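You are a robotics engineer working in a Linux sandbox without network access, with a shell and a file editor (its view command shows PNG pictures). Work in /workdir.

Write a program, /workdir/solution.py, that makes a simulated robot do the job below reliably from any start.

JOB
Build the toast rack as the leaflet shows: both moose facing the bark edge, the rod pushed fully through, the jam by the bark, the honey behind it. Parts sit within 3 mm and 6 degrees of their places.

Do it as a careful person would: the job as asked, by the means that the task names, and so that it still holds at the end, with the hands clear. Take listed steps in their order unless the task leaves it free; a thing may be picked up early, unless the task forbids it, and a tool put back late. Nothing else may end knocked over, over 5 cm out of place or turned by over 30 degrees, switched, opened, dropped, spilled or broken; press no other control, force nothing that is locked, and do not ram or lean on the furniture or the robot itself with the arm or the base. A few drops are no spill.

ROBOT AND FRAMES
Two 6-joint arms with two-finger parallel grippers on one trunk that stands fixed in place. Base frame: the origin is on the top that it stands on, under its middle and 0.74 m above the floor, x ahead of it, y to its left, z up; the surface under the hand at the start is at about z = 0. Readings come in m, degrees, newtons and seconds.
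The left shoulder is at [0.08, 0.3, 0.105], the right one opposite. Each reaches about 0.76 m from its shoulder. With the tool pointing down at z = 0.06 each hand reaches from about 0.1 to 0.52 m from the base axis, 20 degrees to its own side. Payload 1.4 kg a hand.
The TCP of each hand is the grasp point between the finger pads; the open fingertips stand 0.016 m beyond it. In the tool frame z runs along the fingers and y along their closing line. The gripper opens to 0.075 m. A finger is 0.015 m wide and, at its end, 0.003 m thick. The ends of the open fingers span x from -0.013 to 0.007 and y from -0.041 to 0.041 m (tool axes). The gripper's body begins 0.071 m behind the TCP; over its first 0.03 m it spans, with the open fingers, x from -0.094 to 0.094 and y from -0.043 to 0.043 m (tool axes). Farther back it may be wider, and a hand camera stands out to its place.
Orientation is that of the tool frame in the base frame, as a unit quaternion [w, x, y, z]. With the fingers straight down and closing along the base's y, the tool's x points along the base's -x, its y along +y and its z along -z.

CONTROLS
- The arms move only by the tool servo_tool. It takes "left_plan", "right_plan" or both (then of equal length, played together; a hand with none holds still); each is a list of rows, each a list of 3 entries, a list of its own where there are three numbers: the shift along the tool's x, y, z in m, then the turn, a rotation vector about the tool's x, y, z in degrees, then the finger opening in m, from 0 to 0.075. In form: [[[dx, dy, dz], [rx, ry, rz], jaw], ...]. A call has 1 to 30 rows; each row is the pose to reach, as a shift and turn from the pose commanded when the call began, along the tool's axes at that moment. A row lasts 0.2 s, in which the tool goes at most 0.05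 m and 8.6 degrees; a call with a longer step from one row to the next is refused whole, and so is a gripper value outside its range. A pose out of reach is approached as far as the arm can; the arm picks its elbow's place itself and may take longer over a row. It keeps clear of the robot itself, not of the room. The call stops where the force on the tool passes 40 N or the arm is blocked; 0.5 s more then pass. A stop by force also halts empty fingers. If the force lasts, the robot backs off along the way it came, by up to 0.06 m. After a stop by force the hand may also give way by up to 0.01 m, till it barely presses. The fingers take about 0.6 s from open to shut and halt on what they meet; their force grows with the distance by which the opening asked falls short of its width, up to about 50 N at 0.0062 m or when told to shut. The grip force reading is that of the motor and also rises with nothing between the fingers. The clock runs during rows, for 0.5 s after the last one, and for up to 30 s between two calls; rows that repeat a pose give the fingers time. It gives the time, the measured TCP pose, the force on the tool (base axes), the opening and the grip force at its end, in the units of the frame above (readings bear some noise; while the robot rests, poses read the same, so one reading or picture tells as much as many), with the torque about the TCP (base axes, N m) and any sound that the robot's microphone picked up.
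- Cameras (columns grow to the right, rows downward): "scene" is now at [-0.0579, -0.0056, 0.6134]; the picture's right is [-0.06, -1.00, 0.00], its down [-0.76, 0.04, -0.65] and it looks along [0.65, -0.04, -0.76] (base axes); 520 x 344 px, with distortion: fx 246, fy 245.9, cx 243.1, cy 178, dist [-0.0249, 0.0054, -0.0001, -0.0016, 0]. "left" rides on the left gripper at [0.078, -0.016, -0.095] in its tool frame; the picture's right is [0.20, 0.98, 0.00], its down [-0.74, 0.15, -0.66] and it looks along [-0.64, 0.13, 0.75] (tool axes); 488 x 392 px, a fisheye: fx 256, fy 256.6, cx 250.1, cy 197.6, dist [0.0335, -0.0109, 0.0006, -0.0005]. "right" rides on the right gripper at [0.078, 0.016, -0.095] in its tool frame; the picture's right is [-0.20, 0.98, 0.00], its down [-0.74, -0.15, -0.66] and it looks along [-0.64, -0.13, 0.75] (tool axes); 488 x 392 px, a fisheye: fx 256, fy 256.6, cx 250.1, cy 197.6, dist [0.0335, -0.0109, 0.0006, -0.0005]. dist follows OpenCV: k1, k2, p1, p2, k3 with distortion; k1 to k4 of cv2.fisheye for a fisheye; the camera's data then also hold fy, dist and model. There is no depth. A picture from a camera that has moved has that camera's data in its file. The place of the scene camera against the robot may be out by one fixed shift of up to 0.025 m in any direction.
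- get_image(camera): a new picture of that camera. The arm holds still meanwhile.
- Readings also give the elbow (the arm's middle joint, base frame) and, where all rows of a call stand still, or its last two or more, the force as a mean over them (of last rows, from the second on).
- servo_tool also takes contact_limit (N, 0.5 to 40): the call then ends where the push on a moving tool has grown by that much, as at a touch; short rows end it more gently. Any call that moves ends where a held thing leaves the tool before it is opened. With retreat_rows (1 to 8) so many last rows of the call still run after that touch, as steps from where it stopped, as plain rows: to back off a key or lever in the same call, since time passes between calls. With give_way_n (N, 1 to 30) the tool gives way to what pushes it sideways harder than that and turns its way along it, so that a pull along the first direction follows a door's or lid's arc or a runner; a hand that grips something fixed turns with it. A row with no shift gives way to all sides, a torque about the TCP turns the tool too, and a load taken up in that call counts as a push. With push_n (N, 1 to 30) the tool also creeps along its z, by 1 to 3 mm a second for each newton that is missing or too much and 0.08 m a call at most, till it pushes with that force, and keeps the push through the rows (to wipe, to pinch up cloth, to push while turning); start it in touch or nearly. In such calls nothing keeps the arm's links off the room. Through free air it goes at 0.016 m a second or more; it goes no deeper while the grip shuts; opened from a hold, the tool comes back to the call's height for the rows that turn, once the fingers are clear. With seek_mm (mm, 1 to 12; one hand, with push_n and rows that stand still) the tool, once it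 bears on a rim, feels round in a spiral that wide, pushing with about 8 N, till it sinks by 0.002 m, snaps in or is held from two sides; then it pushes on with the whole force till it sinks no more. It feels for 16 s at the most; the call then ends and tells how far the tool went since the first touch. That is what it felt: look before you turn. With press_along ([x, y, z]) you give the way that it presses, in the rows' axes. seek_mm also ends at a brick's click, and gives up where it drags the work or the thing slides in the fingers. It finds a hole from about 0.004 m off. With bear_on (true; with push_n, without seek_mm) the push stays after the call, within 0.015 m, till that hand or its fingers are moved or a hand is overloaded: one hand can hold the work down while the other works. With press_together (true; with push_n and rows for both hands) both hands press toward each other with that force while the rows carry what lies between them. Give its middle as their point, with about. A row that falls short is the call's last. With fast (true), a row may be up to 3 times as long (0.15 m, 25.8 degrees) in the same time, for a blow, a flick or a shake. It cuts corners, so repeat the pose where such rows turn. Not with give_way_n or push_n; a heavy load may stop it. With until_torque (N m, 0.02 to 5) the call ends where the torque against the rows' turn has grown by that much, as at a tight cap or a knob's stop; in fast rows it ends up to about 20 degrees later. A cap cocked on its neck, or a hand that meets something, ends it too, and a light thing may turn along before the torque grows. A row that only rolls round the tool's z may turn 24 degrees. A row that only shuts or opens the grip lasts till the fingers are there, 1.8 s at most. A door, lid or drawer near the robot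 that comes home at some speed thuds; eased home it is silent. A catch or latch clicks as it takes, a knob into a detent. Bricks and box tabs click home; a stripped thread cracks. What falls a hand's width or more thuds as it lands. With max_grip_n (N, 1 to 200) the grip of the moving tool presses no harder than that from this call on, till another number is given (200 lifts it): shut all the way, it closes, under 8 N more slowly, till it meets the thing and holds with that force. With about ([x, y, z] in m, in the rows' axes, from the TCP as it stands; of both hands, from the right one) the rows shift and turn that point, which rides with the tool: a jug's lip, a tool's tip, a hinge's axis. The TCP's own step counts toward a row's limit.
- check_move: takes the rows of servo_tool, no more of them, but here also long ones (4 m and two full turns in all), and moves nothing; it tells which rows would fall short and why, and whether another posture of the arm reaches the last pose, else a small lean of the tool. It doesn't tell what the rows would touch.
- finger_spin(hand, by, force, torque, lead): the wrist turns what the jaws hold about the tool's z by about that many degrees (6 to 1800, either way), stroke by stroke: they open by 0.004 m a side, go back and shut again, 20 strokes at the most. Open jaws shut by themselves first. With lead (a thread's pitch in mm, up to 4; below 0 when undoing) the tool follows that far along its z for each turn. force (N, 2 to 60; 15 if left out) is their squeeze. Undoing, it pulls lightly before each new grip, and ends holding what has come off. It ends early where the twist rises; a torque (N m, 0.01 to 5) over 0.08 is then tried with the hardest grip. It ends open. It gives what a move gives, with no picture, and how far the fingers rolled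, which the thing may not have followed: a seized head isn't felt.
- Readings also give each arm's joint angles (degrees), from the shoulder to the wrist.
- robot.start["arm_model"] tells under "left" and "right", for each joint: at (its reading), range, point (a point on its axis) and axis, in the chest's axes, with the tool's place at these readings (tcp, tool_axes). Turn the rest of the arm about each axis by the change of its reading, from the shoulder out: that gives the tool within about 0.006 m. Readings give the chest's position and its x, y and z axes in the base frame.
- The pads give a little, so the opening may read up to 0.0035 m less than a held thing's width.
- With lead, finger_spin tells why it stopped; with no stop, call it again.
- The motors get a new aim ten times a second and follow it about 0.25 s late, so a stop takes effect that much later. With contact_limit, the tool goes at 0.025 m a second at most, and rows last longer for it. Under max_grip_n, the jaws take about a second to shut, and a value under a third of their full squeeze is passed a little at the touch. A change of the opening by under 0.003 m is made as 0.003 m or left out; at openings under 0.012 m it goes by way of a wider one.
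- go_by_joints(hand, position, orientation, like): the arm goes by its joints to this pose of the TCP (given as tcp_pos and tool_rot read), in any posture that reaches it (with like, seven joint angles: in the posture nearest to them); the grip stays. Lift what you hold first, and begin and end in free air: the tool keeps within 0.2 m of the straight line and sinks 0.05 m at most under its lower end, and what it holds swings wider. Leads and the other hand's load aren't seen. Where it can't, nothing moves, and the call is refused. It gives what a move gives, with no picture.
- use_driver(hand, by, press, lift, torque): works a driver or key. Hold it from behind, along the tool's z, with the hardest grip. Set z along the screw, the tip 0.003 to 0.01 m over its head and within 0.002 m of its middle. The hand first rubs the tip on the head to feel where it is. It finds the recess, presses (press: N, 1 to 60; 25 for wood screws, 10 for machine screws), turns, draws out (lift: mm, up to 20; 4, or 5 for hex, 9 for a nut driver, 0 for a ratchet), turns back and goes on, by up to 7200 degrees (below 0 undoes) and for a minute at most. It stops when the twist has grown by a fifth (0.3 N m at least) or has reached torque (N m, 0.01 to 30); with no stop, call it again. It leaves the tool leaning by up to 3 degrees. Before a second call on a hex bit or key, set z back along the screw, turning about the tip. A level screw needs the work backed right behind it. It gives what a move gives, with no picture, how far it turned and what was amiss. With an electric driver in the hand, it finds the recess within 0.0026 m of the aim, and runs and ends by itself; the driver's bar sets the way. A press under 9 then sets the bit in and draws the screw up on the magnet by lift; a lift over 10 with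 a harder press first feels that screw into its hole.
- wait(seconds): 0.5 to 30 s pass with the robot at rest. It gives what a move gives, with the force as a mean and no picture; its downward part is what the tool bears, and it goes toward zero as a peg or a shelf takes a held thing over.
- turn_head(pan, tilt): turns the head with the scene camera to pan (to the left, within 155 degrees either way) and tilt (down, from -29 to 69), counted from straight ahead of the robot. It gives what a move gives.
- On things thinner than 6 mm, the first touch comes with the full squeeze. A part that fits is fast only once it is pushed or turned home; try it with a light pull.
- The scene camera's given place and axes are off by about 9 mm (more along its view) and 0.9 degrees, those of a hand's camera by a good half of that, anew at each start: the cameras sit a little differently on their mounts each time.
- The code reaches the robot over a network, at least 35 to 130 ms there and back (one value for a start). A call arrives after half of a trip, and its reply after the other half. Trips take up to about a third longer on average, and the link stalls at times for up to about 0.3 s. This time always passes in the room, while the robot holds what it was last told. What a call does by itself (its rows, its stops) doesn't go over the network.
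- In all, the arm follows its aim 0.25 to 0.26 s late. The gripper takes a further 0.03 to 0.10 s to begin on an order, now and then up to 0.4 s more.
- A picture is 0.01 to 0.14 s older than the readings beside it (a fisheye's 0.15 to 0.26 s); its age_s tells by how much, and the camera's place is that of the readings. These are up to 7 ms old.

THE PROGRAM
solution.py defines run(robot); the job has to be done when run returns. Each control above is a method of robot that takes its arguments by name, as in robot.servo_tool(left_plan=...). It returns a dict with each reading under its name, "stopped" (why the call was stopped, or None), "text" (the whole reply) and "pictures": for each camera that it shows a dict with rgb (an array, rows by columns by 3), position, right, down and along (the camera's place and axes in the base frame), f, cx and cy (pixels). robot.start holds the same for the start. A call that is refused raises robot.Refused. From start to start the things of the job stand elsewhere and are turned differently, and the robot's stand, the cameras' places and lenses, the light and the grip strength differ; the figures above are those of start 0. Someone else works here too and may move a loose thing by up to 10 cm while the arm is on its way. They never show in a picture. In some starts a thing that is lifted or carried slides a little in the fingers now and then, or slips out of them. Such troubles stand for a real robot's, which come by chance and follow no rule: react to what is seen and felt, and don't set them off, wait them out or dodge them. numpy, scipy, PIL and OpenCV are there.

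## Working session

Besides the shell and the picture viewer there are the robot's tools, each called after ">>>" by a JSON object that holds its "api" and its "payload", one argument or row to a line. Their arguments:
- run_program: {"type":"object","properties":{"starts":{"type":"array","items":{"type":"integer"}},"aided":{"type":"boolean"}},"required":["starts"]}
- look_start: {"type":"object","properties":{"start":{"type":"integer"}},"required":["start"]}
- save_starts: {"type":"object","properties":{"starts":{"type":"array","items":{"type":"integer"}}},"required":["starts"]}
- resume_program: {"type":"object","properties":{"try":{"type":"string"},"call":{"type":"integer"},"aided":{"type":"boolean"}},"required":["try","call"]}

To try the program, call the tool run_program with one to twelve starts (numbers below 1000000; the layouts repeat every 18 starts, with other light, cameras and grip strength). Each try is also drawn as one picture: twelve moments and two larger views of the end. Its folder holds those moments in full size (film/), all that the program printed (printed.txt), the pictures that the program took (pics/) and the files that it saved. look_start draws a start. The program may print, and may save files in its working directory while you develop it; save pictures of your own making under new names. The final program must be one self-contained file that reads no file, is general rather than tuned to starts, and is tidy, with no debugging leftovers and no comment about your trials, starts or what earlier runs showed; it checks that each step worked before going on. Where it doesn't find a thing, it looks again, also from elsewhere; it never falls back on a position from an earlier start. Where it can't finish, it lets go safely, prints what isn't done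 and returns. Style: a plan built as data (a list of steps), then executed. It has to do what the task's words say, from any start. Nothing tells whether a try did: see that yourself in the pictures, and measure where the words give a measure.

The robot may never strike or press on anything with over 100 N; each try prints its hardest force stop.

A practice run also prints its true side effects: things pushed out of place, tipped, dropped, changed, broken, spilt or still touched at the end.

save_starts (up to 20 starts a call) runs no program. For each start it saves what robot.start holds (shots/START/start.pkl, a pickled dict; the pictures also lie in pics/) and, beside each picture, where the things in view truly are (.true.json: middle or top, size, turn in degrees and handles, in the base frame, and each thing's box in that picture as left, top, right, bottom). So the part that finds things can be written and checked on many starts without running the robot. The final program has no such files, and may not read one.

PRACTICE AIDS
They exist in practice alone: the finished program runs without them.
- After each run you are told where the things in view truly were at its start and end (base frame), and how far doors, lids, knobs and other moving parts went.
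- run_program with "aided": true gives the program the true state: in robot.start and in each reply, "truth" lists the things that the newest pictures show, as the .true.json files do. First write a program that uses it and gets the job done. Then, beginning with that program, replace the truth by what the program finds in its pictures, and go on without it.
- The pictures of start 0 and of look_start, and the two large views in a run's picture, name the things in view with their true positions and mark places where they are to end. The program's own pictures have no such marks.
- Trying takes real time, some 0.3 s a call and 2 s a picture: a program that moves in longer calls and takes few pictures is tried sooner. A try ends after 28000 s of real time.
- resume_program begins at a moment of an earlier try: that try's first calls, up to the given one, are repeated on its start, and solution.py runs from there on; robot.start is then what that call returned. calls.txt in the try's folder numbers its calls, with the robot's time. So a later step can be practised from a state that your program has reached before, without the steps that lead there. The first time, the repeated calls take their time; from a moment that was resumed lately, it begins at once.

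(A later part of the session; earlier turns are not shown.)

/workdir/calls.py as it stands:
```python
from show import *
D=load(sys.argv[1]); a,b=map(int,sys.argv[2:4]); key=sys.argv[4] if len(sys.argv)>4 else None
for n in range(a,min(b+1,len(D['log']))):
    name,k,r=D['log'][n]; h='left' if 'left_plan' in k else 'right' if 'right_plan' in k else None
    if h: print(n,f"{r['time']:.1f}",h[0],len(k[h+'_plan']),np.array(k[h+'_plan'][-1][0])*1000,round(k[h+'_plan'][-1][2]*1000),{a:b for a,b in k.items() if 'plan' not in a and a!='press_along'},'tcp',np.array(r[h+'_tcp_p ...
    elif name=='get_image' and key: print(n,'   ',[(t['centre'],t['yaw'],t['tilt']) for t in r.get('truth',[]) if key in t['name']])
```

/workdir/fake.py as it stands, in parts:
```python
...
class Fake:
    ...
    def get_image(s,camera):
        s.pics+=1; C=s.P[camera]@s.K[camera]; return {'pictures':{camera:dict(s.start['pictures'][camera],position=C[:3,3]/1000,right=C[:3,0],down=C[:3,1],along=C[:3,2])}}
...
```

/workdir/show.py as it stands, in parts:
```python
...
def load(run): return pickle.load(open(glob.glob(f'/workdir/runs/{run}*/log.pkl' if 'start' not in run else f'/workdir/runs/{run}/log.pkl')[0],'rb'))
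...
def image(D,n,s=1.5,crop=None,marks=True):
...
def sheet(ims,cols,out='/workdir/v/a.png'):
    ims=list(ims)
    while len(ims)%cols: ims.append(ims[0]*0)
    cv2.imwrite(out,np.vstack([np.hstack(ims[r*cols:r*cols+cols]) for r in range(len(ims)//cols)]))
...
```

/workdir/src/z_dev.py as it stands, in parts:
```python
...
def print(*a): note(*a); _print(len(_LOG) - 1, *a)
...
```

View /workdir/v/a.png

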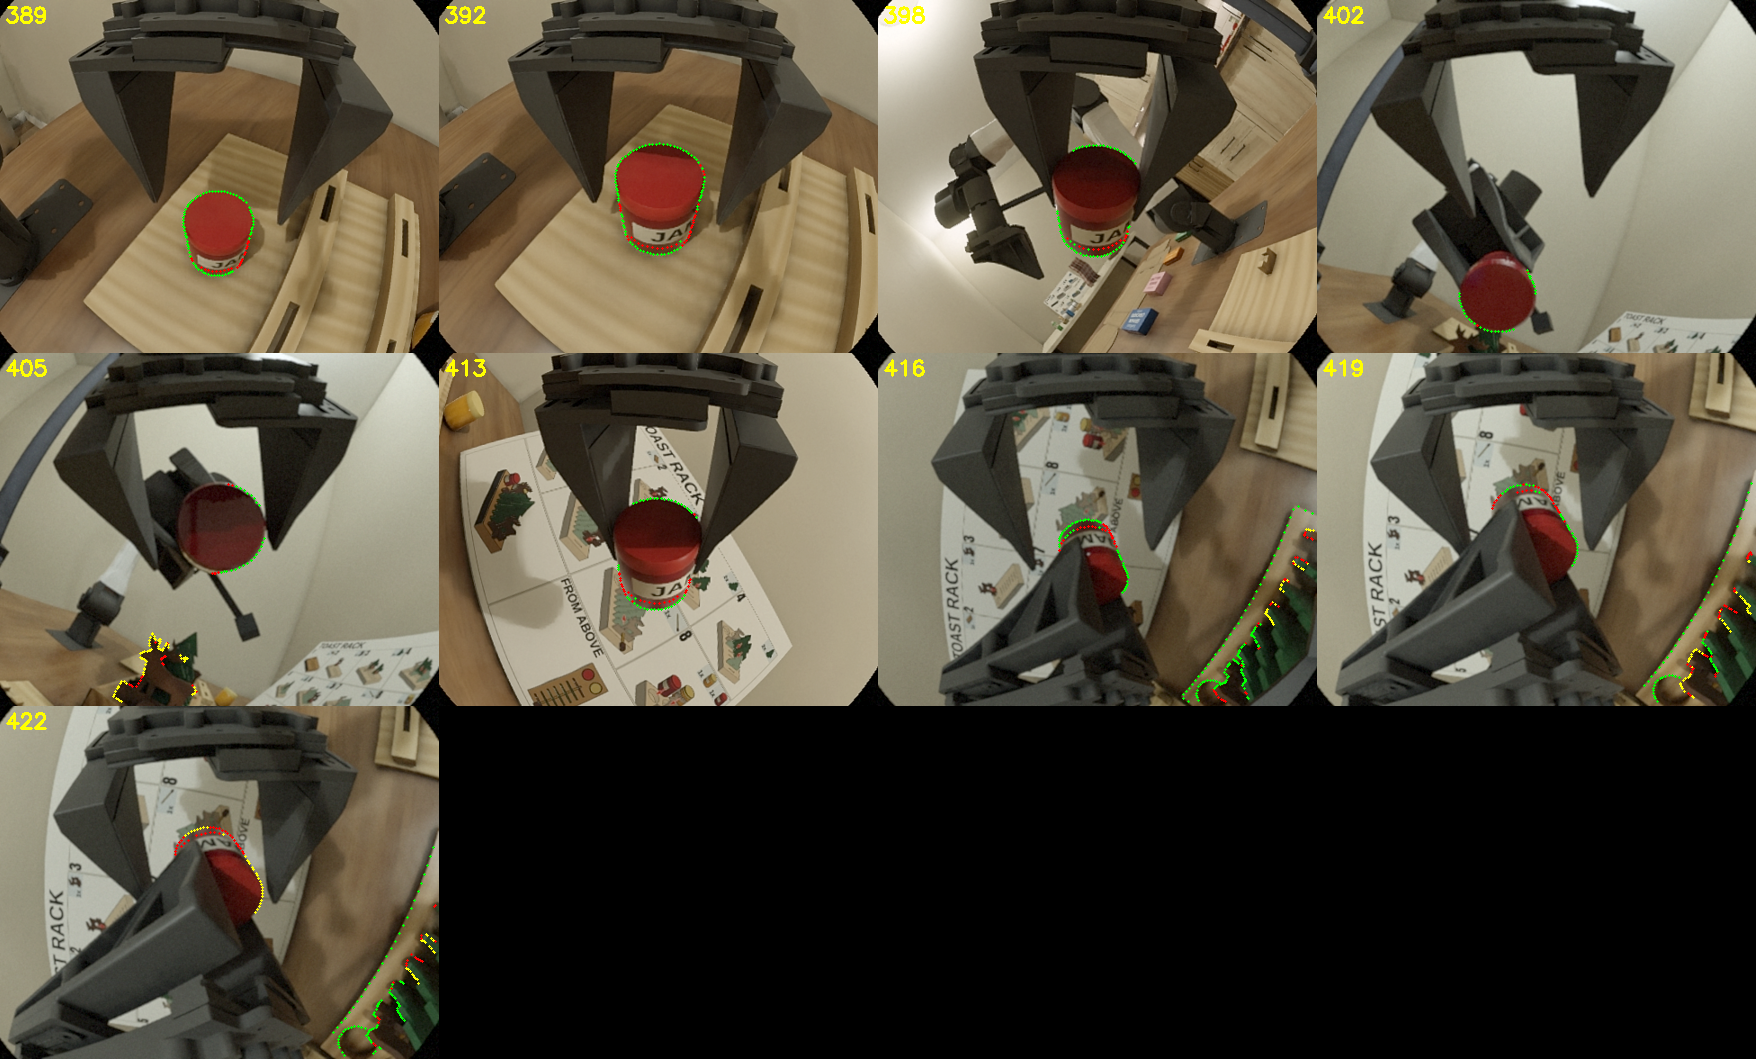

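```bash
cd /workdir && python show.py 017_start33 notes 225 290 | cut -c1-200; python show.py 017_start33 range 252 300
```

```text
225 # placed first medium fir ['first medium fir'] [-0.   0.   0.5  0.   0.  -0.4]
225 # take tall fir 1 left [ 0.  0. 52.] [-0.4  0.  -0.9] 6.0 moose board
230 # before ['tall fir']
233 # at ['tall fir'] [ 2.4  0.3 -0.3  0.   0.3 -0.1]
234 # shut 5.3
238 # way in ['moose board', 'tall fir']
241 # hover 0 0 0 [-0.3 -0.9 -0.5 -0.2  0.1 -0.3]
244 # hover 0 0 1 [ 0.2 -1.  -1.2  0.1 -0.2 -0.2]
247 # hover 0 0 0 [-1.6  0.9  0.4  0.2  0.2  0.2]
250 # hover 0 0 0 [-0.5 -0.3 -0.4 -0.2  0.1  0.1]
251 # STOP 7 (left hand): the force on the tool changed by as much as w []
251 # down 1.93 [-1.7, -0.5, -2.0]
253 # again ['tall fir'] [-1.3 -0.5  9.1 -0.2  0.2 -0.4]
257 # hover 1 0 0 [-1.9 -0.7 -0.8 -0.1  0.  -0.1]
260 # hover 1 0 0 [ 0.7  0.7 -0.4  0.2  0.  -0.1]
263 # hover 1 0 0 [ 0.8 -0.1 -0.8  0.  -0.1 -0. ]
264 # down 6.38 [-0.9, 0.2, -0.1]
265 # STOP 20 (left hand): the force on the tool changed by as much as  []
265 # upright [ 2.8  0.   9.3 -0.   0.   0.3] [-2.2, -1.0, -0.3]
267 # again ['tall fir'] [ 0.6  0.9  6.2 -0.2 -1.4  0.1]
273 # hover -1 0 1 [-0.2 -0.9  0.7  0.3  0.2  0.2]
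276 # hover -1 0 1 [-0.2  0.1  1.7 -0.   0.1  0. ]
277 # down 7.78 [-1.5, -1.0, 0.5]
278 # STOP 22 (left hand): the force on the tool changed by as much as  []
278 # upright [-0.6 -0.4  5.   0.2  0.2 -0.2] [-1.5, 0.2, -0.4]
282 # placed tall fir ['tall fir'] [-0.1 -0.4 -0.3 -1.4 -0.5 -0.3]
282 # take tall fir 0.72 left [ 0.  0. 82.] [-0.6  0.  -0.8] 6.0 block
286 # before ['tall fir']
289 # at [] [ 0.4 -0.7 -1.2 -0.1 -0.1 -0.3]
```

View /workdir/v/a.png

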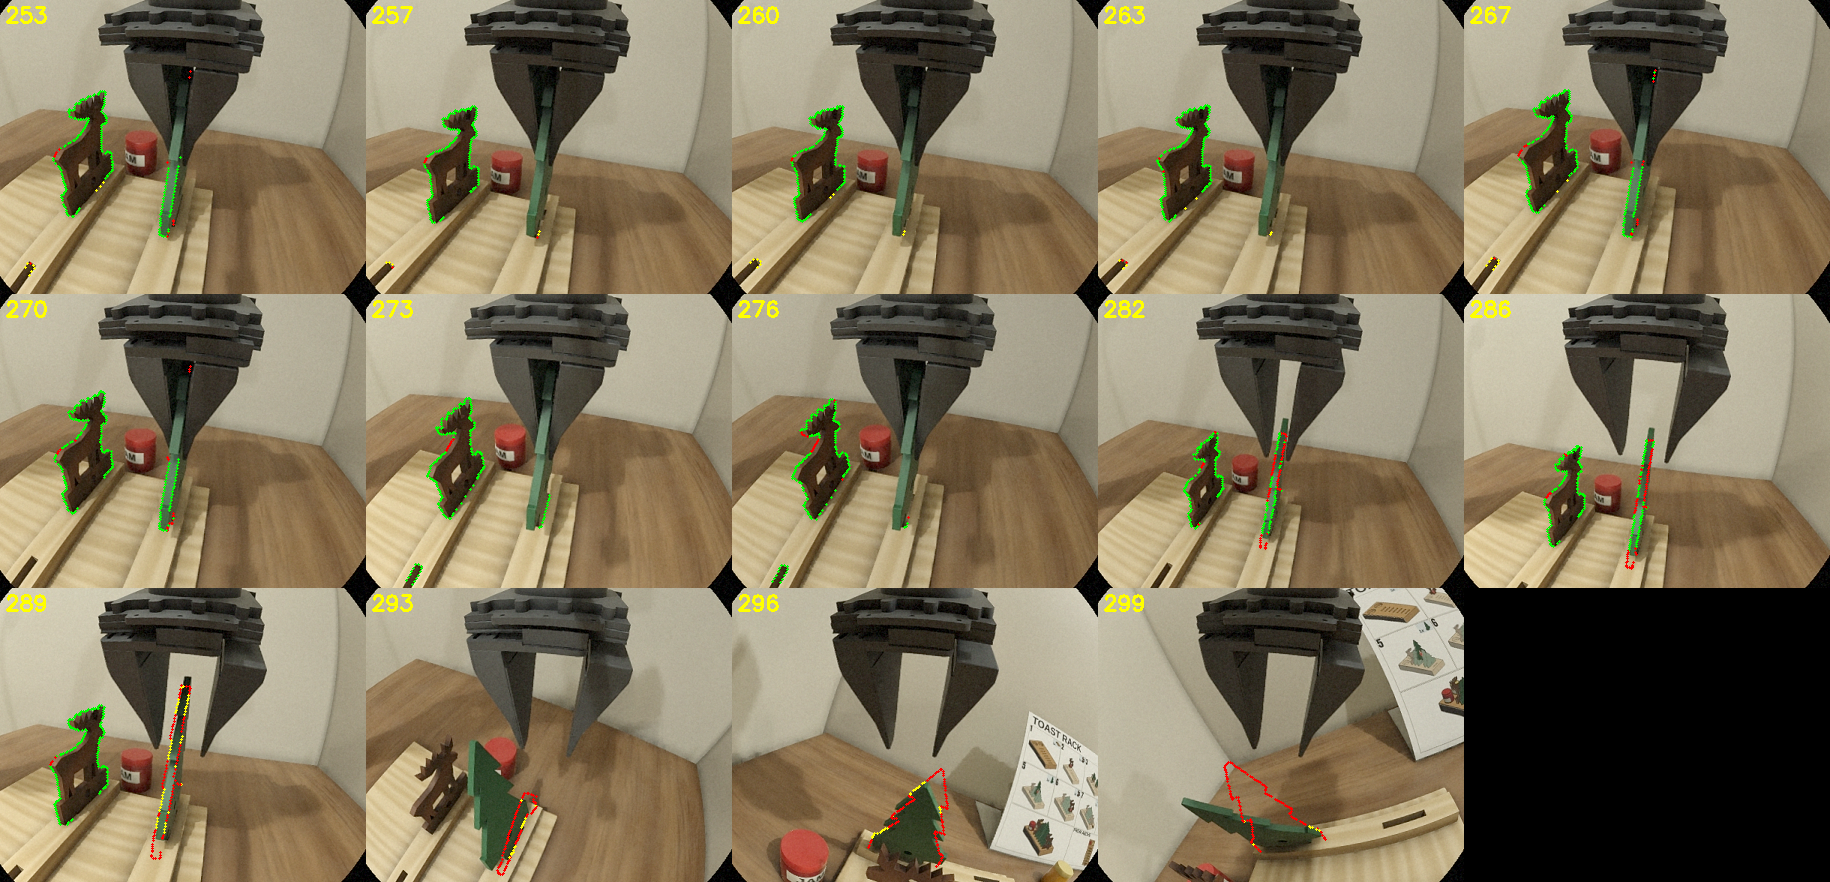

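```bash
cd /workdir && cp solution.py /tmp/sol_017.py && python show.py 017_start33 list 226 253 | grep -v "NO 0 " | cut -c1-150; cat > solution.py <<'EOF'
import numpy as np
def run(robot):
    r=robot.get_image(camera='left')
    for t in r['truth']:
        if 'tall' in t['name'] or 'moose' in t['name']: print(t)
    print(r['left_tcp_pos'],r['left_tool_rot'])
EOF
```

```text
230 p230 l tall fir ok 90 0.75 m4 [-0.   0.4 -0.5 -0.3  0.1 -0.4]
230 p230 l block ok 81 0.96 m1 [ 0.3 -0.3  0.6 -0.1  0.   0.1]
230 # before ['tall fir']
233 p233 l tall fir ok 85 0.76 m3 [-1.5  0.6 -0.2  0.   0.1  0.2]
233 p233 l block ok 21 1.00 m1 [-0.2  0.5  0.1  0.   0.  -0. ]
233 p233 l first moose ok 20 1.00 m3 [ 0.2 -0.8  0.4 -0.1  0.   0.2]
233 # at ['tall fir'] [ 2.4  0.3 -0.3  0.   0.3 -0.1]
234 # shut 5.3
238 p238 l moose board ok 17 1.00 m2 [ 0.1  1.  -0.5  0.1  0.1 -0.2]
238 p238 l tall fir ok 48 0.75 m4 [ 0.3  0.  -1.1  0.4  0.9 -0.2]
238 p238 l first moose ok 130 0.96 m1 [ 0.2 -0.   0.3  0.1  0.1  0.1]
238 # way in ['moose board', 'tall fir']
241 p241 l first moose ok 137 0.97 m1 [-0.2  0.4  0.4  0.1  0.  -0. ]
241 # hover 0 0 0 [-0.3 -0.9 -0.5 -0.2  0.1 -0.3]
244 p244 l moose board ok 17 0.89 m0 [ 0.1  0.4  0.2  0.1 -0.  -0. ]
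244 p244 l first moose ok 141 0.97 m1 [ 0.2 -0.1 -0.1 -0.   0.  -0. ]
244 # hover 0 0 1 [ 0.2 -1.  -1.2  0.1 -0.2 -0.2]
247 p247 l first moose ok 145 0.96 m2 [ 0.8  0.6 -0.1  0.  -0.1 -0.1]
247 # hover 0 0 0 [-1.6  0.9  0.4  0.2  0.2  0.2]
250 p250 l first moose ok 137 0.96 m1 [ 0.3  0.4 -0.1  0.   0.  -0.1]
250 # hover 0 0 0 [-0.5 -0.3 -0.4 -0.2  0.1  0.1]
251 # STOP 7 (left hand): the force on the tool changed by as much as w []
251 # down 1.93 [-1.7, -0.5, -2.0]
253 p253 l tall fir ok 46 0.77 m3 [-1.6 -0.4 -2.4 -0.   0.5 -0.4]
253 p253 l first moose ok 152 0.97 m2 [-0.8 -0.3  0.1 -0.   0.1  0.1]
253 # again ['tall fir'] [-1.3 -0.5  9.1 -0.2  0.2 -0.4]
```

>>> {"api": "resume_program", "payload": {
  "try": "017_start33",
  "call": 250,
  "aided": true
}}

```text
start 33: the program crashed; ended at 377 s after 1 calls; force stops 0; side effects: toast tall3 is still touched; picture: runs/018_start33/film.png
truly, at the start (base frame, m): slotted maple block middle [0.306, 0.121, 0.017], turned -87.0 degrees; moose end panel middle [0.34, 0.448, 0.065], turned -90.0 degrees; small fir divider middle [0.324, -0.11, 0.058], turned -100.0 degrees; medium fir divider middle [0.408, -0.124, 0.068], turned -100.0 degrees; tall fir divider middle [0.425, 0.332, 0.078], turned -90.0 degrees; medium fir divider middle [0.388, -0.239, 0.068], turned -100.0 degrees; small fir divider middle [0.305, -0.224, 0.058], turned -100.0 degrees; moose end panel middle [0.34, 0.332, 0.065], turned -90.0 degrees; brass tie rod middle [0.216, -0.151, 0.027], turned -100.0 degrees; mini jam jar middle [0.36, 0.538, 0.025], turned -35.0 degrees; mini honey jar middle [0.458, 0.158, 0.025], turned 33.0 degrees; moose parts board middle [0.335, 0.39, 0.013], turned -90.0 degrees;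 fir parts board middle [0.309, -0.166, 0.014], turned -100.0 degrees; cracker pack middle [0.28, -0.537, 0.011], turned -88.0 degrees; leaflet middle [0.614, 0.075, 0.133], turned -92.0 degrees; marshmallow pack middle [0.18, -0.553, 0.012], turned -94.0 degrees
truly, at the end (base frame, m): slotted maple block middle [0.306, 0.121, 0.017], turned -87.0 degrees; moose end panel middle [0.34, 0.448, 0.065], turned -90.0 degrees; small fir divider middle [0.307, 0.137, 0.066], turned 3.0 degrees; medium fir divider middle [0.31, 0.059, 0.076], turned -178.0 degrees; tall fir divider middle [0.425, 0.447, 0.097], turned -90.0 degrees; medium fir divider middle [0.308, 0.111, 0.076], turned -178.0 degrees; small fir divider middle [0.311, 0.033, 0.066], turned -177.0 degrees; moose end panel middle [0.306, 0.163, 0.073], turned 3.0 degrees; brass tie rod middle [0.216, -0.151, 0.027], turned -100.0 degrees; mini jam jar middle [0.36, 0.538, 0.025], turned -35.0 degrees; mini honey jar middle [0.458, 0.158, 0.025], turned 33.0 degrees; moose parts board middle [0.335, 0.39, 0.013], turned -90.0 degrees; cracker pack middle [0.28, -0.537, 0.011], turned -88.0 degrees; marshmallow pack middle [0.18, -0.553, 0.012], turned -94.0 degrees; fir parts board middle [0.309, -0.166, 0.014], turned -100.0 degrees; milk chocolate middle [0.095, -0.555, 0.008], turned -87.0 degrees
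truly, parts that move: brown pizza box left back ear turns from 90 (shut) to 0 (open) degrees: 0 at the start, 0 to 0 on the way, 0 at the end
{'name': 'moose end panel', 'centre': [0.34, 0.448, 0.065], 'size': [0.08, 0.006, 0.104], 'yaw': -90.0, 'tilt': 0, 'foot_top_z': [0.013, 0.116]}
{'name': 'tall fir divider', 'centre': [0.425, 0.447, 0.097], 'size': [0.08, 0.006, 0.132], 'yaw': -90.0, 'tilt': 1, 'foot_top_z': [0.031, 0.164]}
{'name': 'moose end panel', 'centre': [0.306, 0.163, 0.073], 'size': [0.08, 0.006, 0.104], 'yaw': 3.0, 'tilt': 0, 'foot_top_z': [0.021, 0.124]}
{'name': 'moose parts board', 'centre': [0.335, 0.39, 0.013], 'size': [0.23, 0.25, 0.026], 'yaw': -90.0, 'tilt': 0, 'foot_top_z': [0.0, 0.026]}
Traceback (most recent call last):
  File "solution.py", line 6, in run
    print(r['left_tcp_pos'],r['left_tool_rot'])
          ~^^^^^^^^^^^^^^^^
KeyError: 'left_tcp_pos'
```

```bash
cd /workdir && cat > replay.py <<'EOF'
"""replay.py RUN a b camera key... -> solution.py that repeats calls a+1..b and prints the truth after each move"""
import sys; from show import *
D=load(sys.argv[1]); a,b=map(int,sys.argv[2:4])
def plain(x): return [plain(v) for v in x] if isinstance(x,(list,tuple,np.ndarray)) else {k:plain(v) for k,v in x.items()} if isinstance(x,dict) else x.item() if isinstance(x,np.generic) else x
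calls=[(i,D['log'][i][0],plain(D['log'][i][1])) for i in range(a+1,b+1) if D['log'][i][0]!='get_image']
open('solution.py','w').write(f'''CALLS={calls!r}
def run(robot):
    for i,name,k in CALLS:
        r=getattr(robot,name)(**k)
        if name=='wait': continue
        T=robot.get_image(camera={sys.argv[4]!r})['truth']
        print(i,bool(r['stopped']),*[([round(c*1000) for c in t['centre']],t['yaw'],t['tilt'],round(t['foot_top_z'][0]*1000)) for t in T if any(w in t['name'] for w in {sys.argv[5:]!r})])
''')
EOF
python replay.py 017_start33 250 281 left tall "moose parts"
```

```text
(no output)
```

>>> {"api": "resume_program", "payload": {
  "try": "017_start33",
  "call": 250,
  "aided": true
}}

```text
start 33: the program ran to its end; ended at 419 s after 37 calls; force stops 0; side effects: none; picture: runs/019_start33/film.png
truly, at the start (base frame, m): slotted maple block middle [0.306, 0.121, 0.017], turned -87.0 degrees; moose end panel middle [0.34, 0.448, 0.065], turned -90.0 degrees; small fir divider middle [0.324, -0.11, 0.058], turned -100.0 degrees; medium fir divider middle [0.408, -0.124, 0.068], turned -100.0 degrees; tall fir divider middle [0.425, 0.332, 0.078], turned -90.0 degrees; medium fir divider middle [0.388, -0.239, 0.068], turned -100.0 degrees; small fir divider middle [0.305, -0.224, 0.058], turned -100.0 degrees; moose end panel middle [0.34, 0.332, 0.065], turned -90.0 degrees; brass tie rod middle [0.216, -0.151, 0.027], turned -100.0 degrees; mini jam jar middle [0.36, 0.538, 0.025], turned -35.0 degrees; mini honey jar middle [0.458, 0.158, 0.025], turned 33.0 degrees; moose parts board middle [0.335, 0.39, 0.013], turned -90.0 degrees; fir parts board middle [0.309, -0.166, 0.014], turned -100.0 degrees; cracker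 pack middle [0.28, -0.537, 0.011], turned -88.0 degrees; leaflet middle [0.614, 0.075, 0.133], turned -92.0 degrees; marshmallow pack middle [0.18, -0.553, 0.012], turned -94.0 degrees
truly, at the end (base frame, m): slotted maple block middle [0.306, 0.121, 0.017], turned -87.0 degrees; moose end panel middle [0.34, 0.448, 0.065], turned -90.0 degrees; small fir divider middle [0.307, 0.137, 0.066], turned 3.0 degrees; medium fir divider middle [0.31, 0.059, 0.076], turned -178.0 degrees; tall fir divider middle [0.425, 0.449, 0.078], turned -90.0 degrees; medium fir divider middle [0.308, 0.111, 0.076], turned -178.0 degrees; small fir divider middle [0.311, 0.033, 0.066], turned -177.0 degrees; moose end panel middle [0.306, 0.163, 0.073], turned 3.0 degrees; brass tie rod middle [0.216, -0.151, 0.027], turned -100.0 degrees; mini jam jar middle [0.36, 0.538, 0.025], turned -35.0 degrees; mini honey jar middle [0.458, 0.158, 0.025], turned 33.0 degrees; moose parts board middle [0.335, 0.39, 0.013], turned -90.0 degrees; cracker pack middle [0.28, -0.537, 0.011], turned -88.0 degrees; marshmallow pack middle [0.18, -0.553, 0.012], turned -94.0 degrees; fir parts board middle [0.309, -0.166, 0.014], turned -100.0 degrees; milk chocolate middle [0.095, -0.555, 0.008], turned -87.0 degrees
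251 True ([425, 446, 91], -90.0, 1, 25) ([335, 390, 13], -90.0, 0, 0)
254 False ([426, 447, 100], -90.0, 1, 34) ([335, 390, 13], -90.0, 0, 0)
255 False ([424, 440, 101], -90.0, 8, 31) ([335, 390, 13], -90.0, 0, 0)
258 False ([425, 438, 101], -90.0, 8, 30) ([335, 390, 13], -90.0, 0, 0)
261 False ([425, 438, 101], -90.0, 8, 30) ([335, 390, 13], -90.0, 0, 0)
264 False ([424, 438, 92], -89.0, 8, 21) ([335, 390, 13], -90.0, 0, 0)
265 True ([427, 444, 91], -89.0, 2, 24) ([335, 390, 13], -90.0, 0, 0)
268 False ([429, 445, 99], -89.0, 2, 32) ([335, 390, 13], -90.0, 0, 0)
271 False ([425, 450, 108], -89.0, 10, 36) ([335, 390, 13], -90.0, 0, 0)
274 False ([426, 450, 109], -89.0, 10, 38) ([335, 390, 13], -90.0, 0, 0)
277 False ([426, 450, 96], -89.0, 10, 24) ([335, 390, 13], -90.0, 0, 0)
278 True ([425, 445, 92], -90.0, 1, 25) ([335, 390, 13], -90.0, 0, 0)
279 False ([425, 449, 78], -90.0, 0, 13) ([335, 390, 13], -90.0, 0, 0)
280 False ([425, 449, 78], -90.0, 0, 13) ([335, 390, 13], -90.0, 0, 0)
```

```bash
cd /workdir && python -c "
from show import *
D=load('017_start33')
sheet([image(D,n,5,(180,80,300,350),m) for n in (238,253,267) for m in (True,)]+[],3)
" && for r in 32 33 34 35 36 37; do python show.py 017_start$r notes | grep -E "# down" | awk '{printf "%s ", $4}'; echo; done; tail -1 t10.out
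```

```text
13.25 -5.61 -2.41 6.76 0.8 6.86 13.47 14.35 13.87 14.23 14.67 14.96 
13.17 14.18 13.51 13.63 13.76 1.93 6.38 7.78 15.33 15.09 14.57 15.42 15.07 
13.24 14.25 13.74 14.42 13.44 13.14 14.03 1.02 13.06 
14.74 13.92 14.82 13.98 14.13 13.95 15.49 15.72 1.33 3.45 14.98 
14.35 14.43 14.6 14.24 13.54 12.74 14.64 14.77 15.15 
14.04 -0.92 7.08 13.99 14.09 12.42 14.03 13.99 14.1 
601 13 second moose (25, 0, 40) cpu 1 l:w6 no grip picks the second moose up
```

View /workdir/v/a.png

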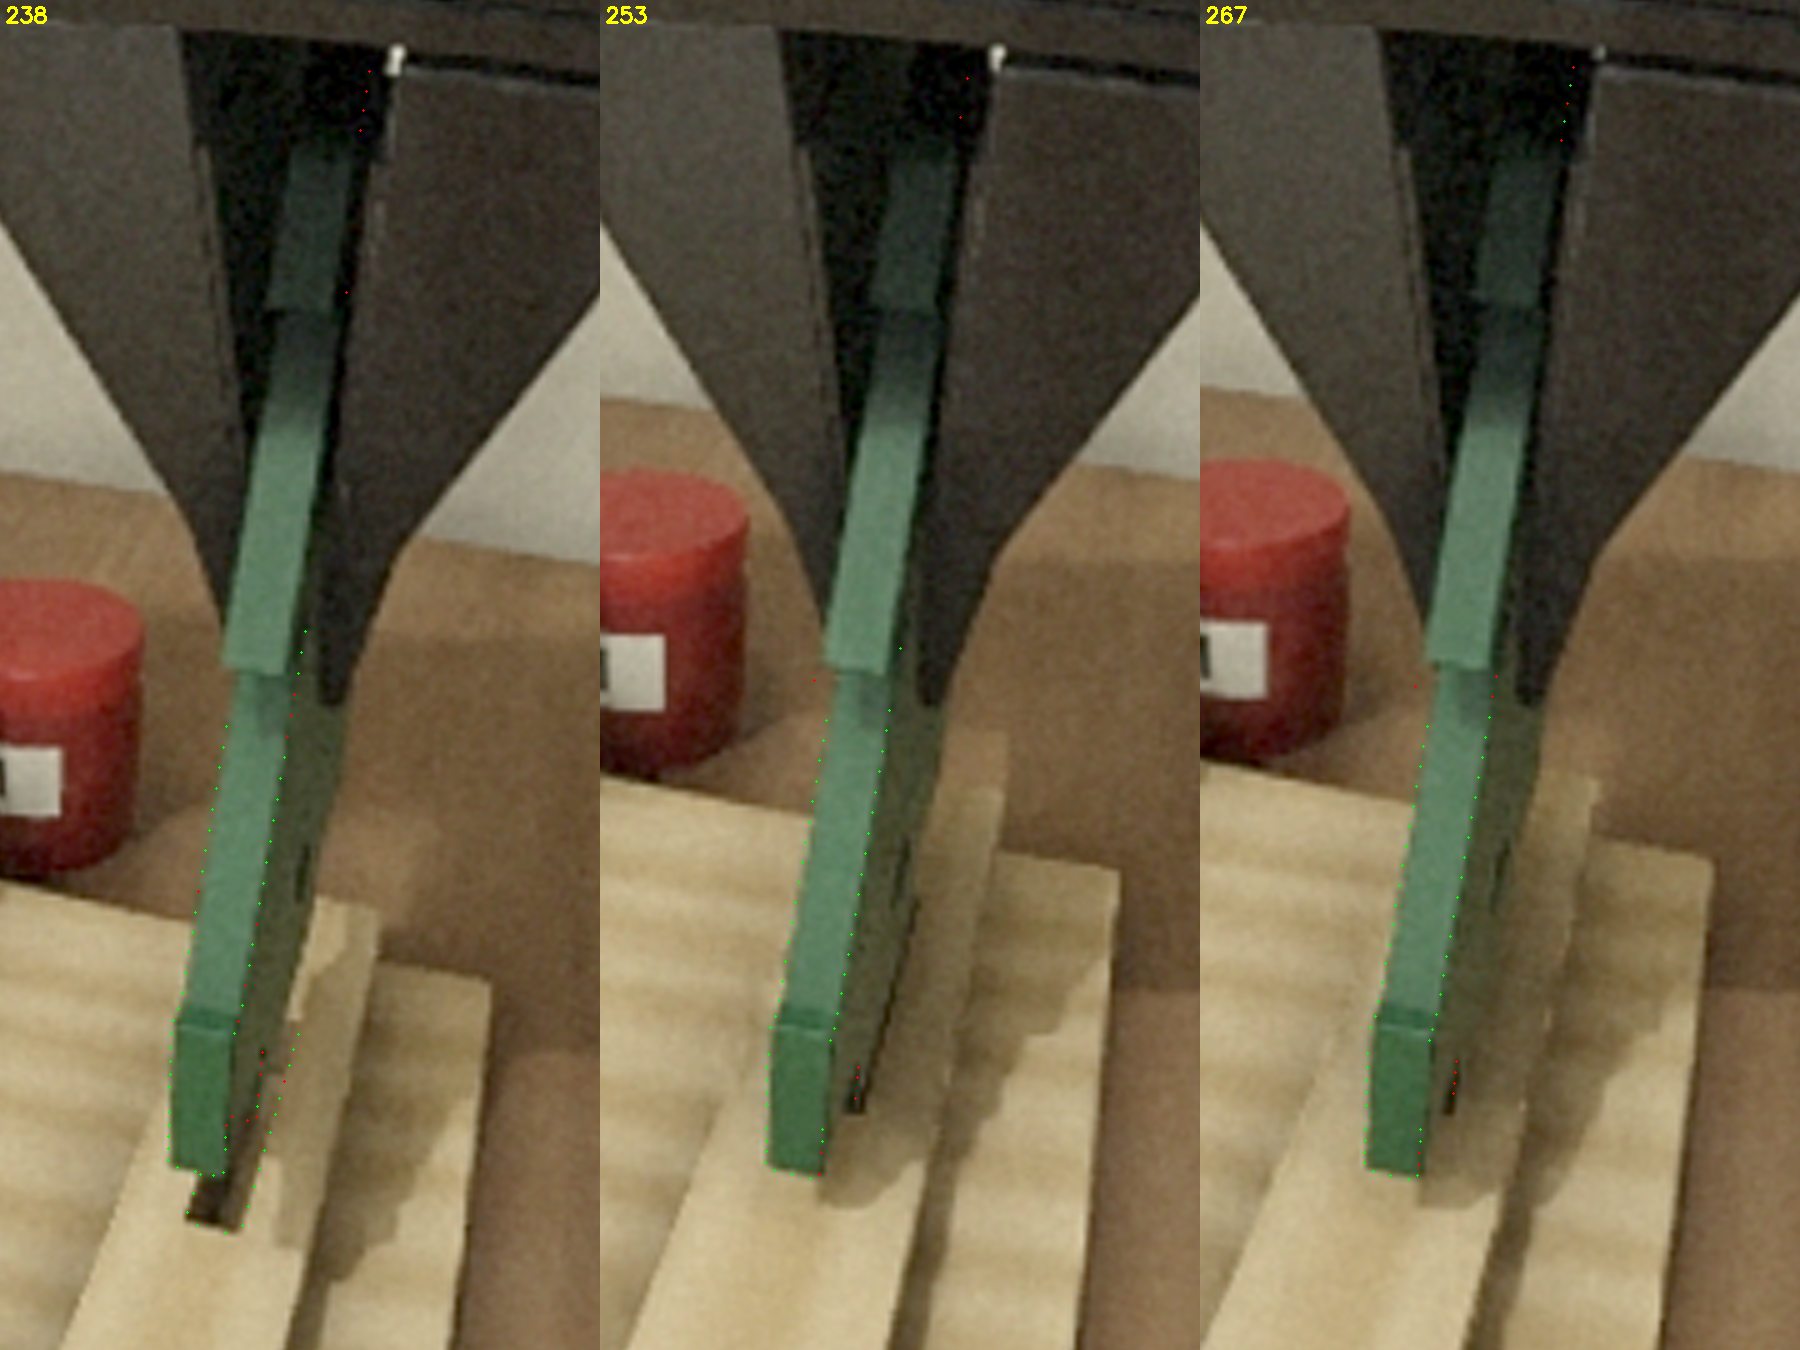

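```bash
cd /workdir && python show.py 017_start32 list 105 175 | grep -E "#|small fir" | grep -v "NO 0 " | cut -c1-150
```

```text
106 # placed first moose ['first moose'] [ 0.  -0.4 -0.7 -0.3  0.8 -0.3]
106 # take second small fir 1 right [ 0.  0. 70.] [ 0.2  0.  -1. ] 6.0 block
111 p111 r second small fir ok 63 0.81 m4 [-1.8 -3.1 -0.7 -0.4  0.3  0. ]
111 # before ['second small fir']
114 p114 r second small fir ok 61 0.70 m3 [ 0.6 -0.9  0.4 -0.  -0.1 -0.1]
114 # at ['second small fir'] [ 1.  -0.1  0.6  0.3 -0.2 -0. ]
115 # shut 5.2
119 p119 r second small fir ok 50 0.79 m6 [ 0.7  0.7 -1.6  0.1 -0.2 -0.2]
119 # way in ['block', 'second small fir']
122 # hover 0 0 1 [-1.  -1.   2.1 -0.2 -0.1  0.1]
125 # hover 0 0 1 [-0.9 -0.9  2.  -0.1 -0.1  0.2]
128 # hover 0 0 1 [ 0.2  0.4  0.5  0.  -0.1  0.2]
129 # STOP 4 (right hand): the force on the tool changed by as much as  []
129 # down -5.61 [-0.5, -2.2, -1.8]
131 p131 r second small fir ok 43 0.69 m1 [ 0.8 -0.2 -2.3 -0.1  0.1  0.1]
131 # again ['block', 'second small fir'] [ 1.3  0.3 16.4  0.1  0.   0.3]
133 # STOP  ['right hand out of reach, approached as far as the arm can']
135 # hover 1 0 1 [14.  10.9  0.8  2.2 -4.8  0.2]
136 # STOP  ['right hand out of reach, approached as far as the arm can']
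138 # hover 1 0 1 [11.1  8.   0.3  2.2 -4.1 -0.1]
139 # STOP  ['right hand out of reach, approached as far as the arm can']
141 # hover 1 0 1 [ 7.   4.1 -0.4  2.  -3.5 -0.2]
142 # STOP  ['right hand out of reach, approached as far as the arm can']
144 # hover 1 0 1 [ 6.7  3.8 -0.6  2.2 -3.1  0.1]
145 # STOP  ['right hand out of reach, approached as far as the arm can']
145 # down -2.41 [2.1, 1.9, 12.3]
147 p147 r second small fir ok 44 0.70 m4 [ 3.  -0.8 -5.6 -0.1 -2.4 -0.1]
147 # again ['block', 'second small fir'] [ 5.2  2.3 12.5  2.3  4.2 -0.2]
148 # STOP  ['right hand out of reach, approached as far as the arm can']
151 p151 l second small fir ok 33 0.65 m1 [-1.1 -1.4  2.2 -0.3 -0.7  0. ]
151 # second opinion ['second small fir']
154 p154 l second small fir NO 18 0.45 m1 [-0.7  0.1  0.1  0.2  0.6  0. ]
154 # second opinion []
155 p155 r second small fir ok 47 0.73 m1 [-0.1  0.2 -0.2  0.1  0.3 -0.5]
159 # hover -1 0 1 [-13.7 -14.2   0.1  -2.6   2.8   0.8]
162 # hover -1 0 1 [ 0.9  0.3  0.3 -0.  -0.2 -0.1]
163 # down 6.76 [0.8, 0.9, 3.6]
164 # upright [ 0.7  0.4  0.   0.2 -0.1  0.2] [2.6, 2.7, 6.2]
168 p168 r second small fir ok 61 0.81 m1 [ 0.9  0.  -1.3 -0.9  0.  -0.2]
168 # placed second small fir ['second small fir'] [ 0.1 -0.5 -0.6 -0.6  0.1  0.3]
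168 # take first small fir 1 right [ 0.  0. 46.] [-0.4  0.  -0.9] 6.0 block
172 p172 r first small fir ok 72 0.83 m1 [-0.4  1.9  0.4  0.3  0.1  0. ]
172 # before ['first small fir']
175 p175 r first small fir ok 74 0.80 m2 [-1.   0.2  0.8  0.   0.2  0. ]
175 # at ['first small fir'] [ 0.9 -1.1 -0.8  0.1 -0.  -0.1]
```

```bash
cd /workdir && python calls.py 017_start32 116 150 2>&1 | cut -c1-260; python -c "
from show import *
D=load('017_start32')
print(D['log'][133][2]['text'][:900]); print(D['log'][129][2]['text'][:500])
sheet([image(D,n,2.5,(100,60,400,392),True) for n in (119,128,131,135)],4)"
```

```text
116 196.6 r 7 [ -4.7   1.1 -21.6] 0 {} tcp [ 342.9 -330.8  119.7] F [-0.5, -0.2, -0.4] gap 0.0052 56.5  ["right joints allow a turn about the tool's z of:[30.0, -210.0]"]
117 202.8 r 23 [ 354.4   -7.6 -102. ] 0 {} tcp [332.9  37.7 145.3] F [2.2, 1.6, 1.1] gap 0.0049 55.9  ["right joints allow a turn about the tool's z of:[70.0, -170.0]"]
120 205.6 r 5 [ 1.9 -0.1 16.3] 0 {} tcp [333.6  37.5 130.1] F [0.5, 0.9, 5.8] gap 0.0049 56.2  ["right joints allow a turn about the tool's z of:[70.0, -170.0]"]
123 208.0 r 3 [-0.7  0.7  2.4] 0 {} tcp [334.1  36.9 129.3] F [-1.5, -0.8, 3.2] gap 0.0049 56.3  ["right joints allow a turn about the tool's z of:[70.0, -170.0]"]
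126 210.4 r 3 [-0.6  0.7  2.2] 0 {} tcp [335.7  38.  127.6] F [-2.7, -2.5, 5.1] gap 0.0049 56.5  ["right joints allow a turn about the tool's z of:[70.0, -170.0]"]
129 212.8 r 11 [ 4.9 -1.1 20. ] 0 {'contact_limit': 8} tcp [335.2  37.9 128.8] F [-0.5, -2.2, -1.8] gap 0.0049 56.0 stopped in row 4 (right hand): the force on the tool changed by as much as was asked; the  ["right joints allow a turn about the tool's z of:[70
132 215.7 r 5 [-2.3  0.3 -9.8] 0 {} tcp [336.7  39.1 138.2] F [-1.5, -1.6, -1.0] gap 0.0049 56.2  ["right joints allow a turn about the tool's z of:[70.0, -170.0]"]
133 217.6 r 7 [-5.7 -3.5  9.4] 0 {} tcp [349.7  44.2 129.7] F [2.1, 1.5, 0.9] gap 0.0049 56.4  ['right hand out of reach, approached as far as the arm can:row 7 (row 7: joint 4 at its end (1 is at the shoulder); short by 0.003 m and 3.0 degrees)', "right joint
136 220.0 r 4 [ 6.7 -8.3 -2.7] 0 {} tcp [347.6  41.1 129.4] F [-4.1, -2.1, -1.7] gap 0.0049 56.0  ['right hand out of reach, approached as far as the arm can:row 3 (row 3: joint 4 at its end (1 is at the shoulder); short by 0.005 m and 4.0 degrees)', "right jo
139 222.4 r 4 [ 4.8 -5.4 -2.3] 0 {} tcp [344.8  37.7 129.3] F [4.4, 3.4, 7.8] gap 0.0049 56.0  ['right hand out of reach, approached as far as the arm can:row 3 (row 3: joint 4 at its end (1 is at the shoulder); short by 0.004 m and 3.0 degrees)', "right joint
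142 224.8 r 4 [ 1.7 -1.8 -1.7] 0 {} tcp [344.5  37.5 128.6] F [-1.0, -1.8, 4.2] gap 0.0049 56.7  ['right hand out of reach, approached as far as the arm can:row 3 (row 3: joint 4 at its end (1 is at the shoulder); short by 0.003 m and 3.0 degrees)', "right joi
145 227.6 r 9 [ 3.2 -1.5 10.2] 0 {'contact_limit': 8} tcp [343.6  36.5 127.7] F [2.1, 1.9, 12.3] gap 0.0049 56.4  ['right hand out of reach, approached as far as the arm can:row 5 (row 5: joint 4 at its end (1 is at the shoulder); short by 0.001 m and 3.0 degr
148 229.9 r 5 [ -1.    0.6 -10. ] 0 {} tcp [343.5  36.  128. ] F [2.1, 1.2, 9.3] gap 0.0049 56.4  ['right hand out of reach, approached as far as the arm can:row 3 (row 3: joint 4 at its end (1 is at the shoulder); short by 0.004 m and 0.0 degrees)', "right jo
149 233.0 l 11 [  62.2 -273.1   66.3] 13 {} tcp [320.9 113.2 139.1] F [0.8, -0.4, 0.6] gap 0.0133 0.0  ["left joints allow a turn about the tool's z of:[130.0, -110.0]"]
time: 217.6
left_tcp_pos: [0.2634, 0.3784, 0.2334]
left_tool_rot: [0.18, -0.163, 0.969, 0.048]
left_ft_force: [-0.3, -0.5, -1.2]
left_torque: [0.02, -0.02, -0.02]
left_finger_gap: 0.0133
left_finger_force: 0.0
left_joint angles: [-19.6, -16.2, 0.0, 93.0, 81.8, 91.8, -0.8]
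left_elbow: [0.0099, 0.2821, 0.3591]
right_tcp_pos: [0.3497, 0.0442, 0.1297]
right_tool_rot: [0.075, -0.015, 0.996, 0.038]
right_ft_force: [2.1, 1.5, 0.9]
right_torque: [0.1, -0.16, 0.0]
right_finger_gap: 0.0049
right_finger_force: 56.4
right_joint angles: [47.1, 43.4, 0.0, 42.7, 84.8, 93.2, 45.1]
right_elbow: [0.1969, -0.1527, 0.2971]
right hand out of reach, approached as far as the arm can: row 7 (row 7: joint 4 at its end (1 is at the shoulder); short by 0.003 m and 3.0 degrees)
right joints allow a turn about the tool's z of: [70.0, 0.0]
chest position: [-0.0, 0.0, 0.105]
chest axes: [[1.0, 0.0, 0.0], [0.0, 1.0, 0.
time: 212.8
left_tcp_pos: [0.2634, 0.3784, 0.2333]
left_tool_rot: [0.18, -0.163, 0.969, 0.048]
left_ft_force: [-0.4, 0.3, -0.9]
left_torque: [-0.04, -0.02, 0.0]
left_finger_gap: 0.0133
left_finger_force: 0.0
left_joint angles: [-19.6, -16.2, 0.0, 93.0, 81.8, 91.8, -0.8]
left_elbow: [0.0089, 0.282, 0.359]
right_tcp_pos: [0.3352, 0.0379, 0.1288]
right_tool_rot: [0.122, -0.017, 0.992, 0.025]
right_ft_force: [-0.5, -2.2, -1.8]
right_torque: [-0.03, 0.03, -0.01]
right_finger_gap: 0.0049
right_finger_
```

View /workdir/v/a.png

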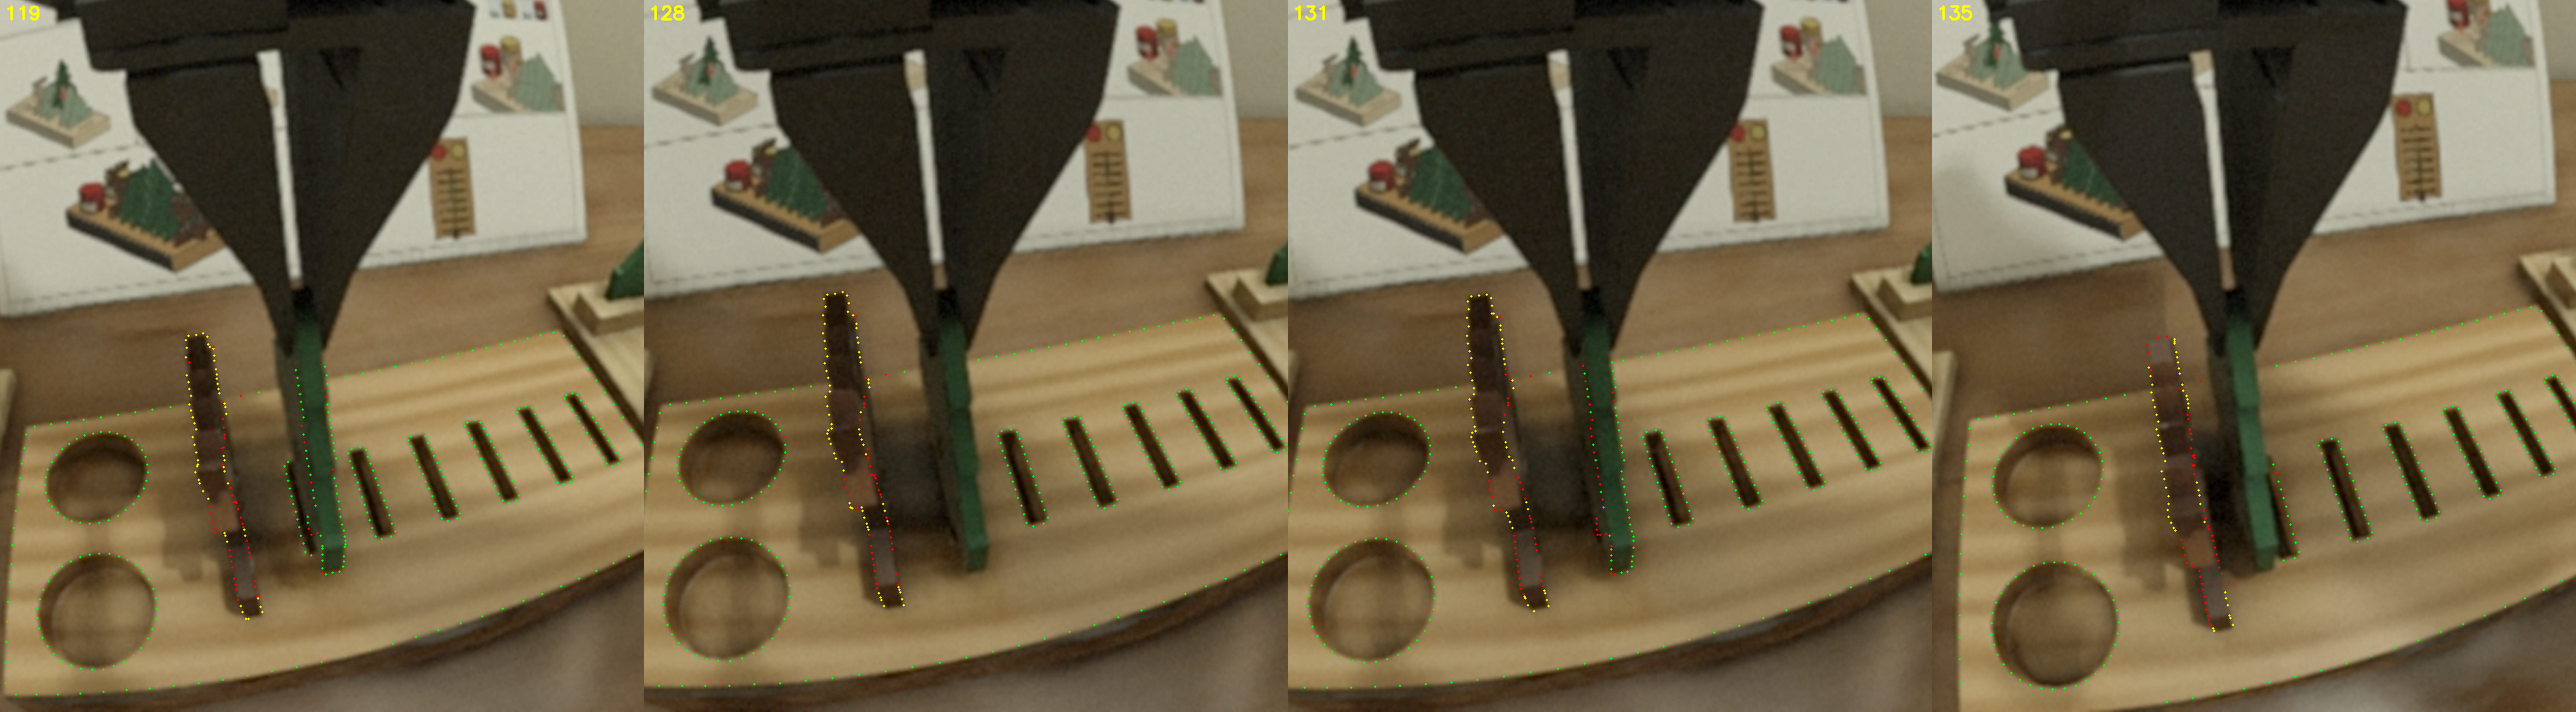

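```bash
cd /workdir && tail -1 t10.out; python - <<'EOF'
import re,collections
L=[l for l in open('t10.out') if l[0].isdigit()]
c=collections.Counter()
for l in L:
    kind='rod' if ' rod ' in l else 'jar' if ' jam ' in l or ' honey ' in l else 'panel'
    r='ok' if l.strip().endswith('ok') else 'twin' if l.strip().endswith('twin') else 'nogrip' if 'no grip' in l else 'noway' if 'no clear way' in l else l.strip()[-40:]
    c[kind,r]+=1
for k in sorted(c): print(k,c[k])
EOF
```

```text
631 15 second medium fir (0, 0, 6) cpu 2 l:w40 pass ok
('jar', 'e honey did not come into a fitting grip') 2
('jar', 'nogrip') 17
('jar', 'ok') 93
('jar', 'the jam did not come into a fitting grip') 2
('panel', 'nogrip') 34
('panel', 'noway') 32
('panel', 'ok') 358
('panel', 'twin') 34
('rod', 'nogrip') 19
('rod', 'noway') 1
('rod', 'ok') 40
```

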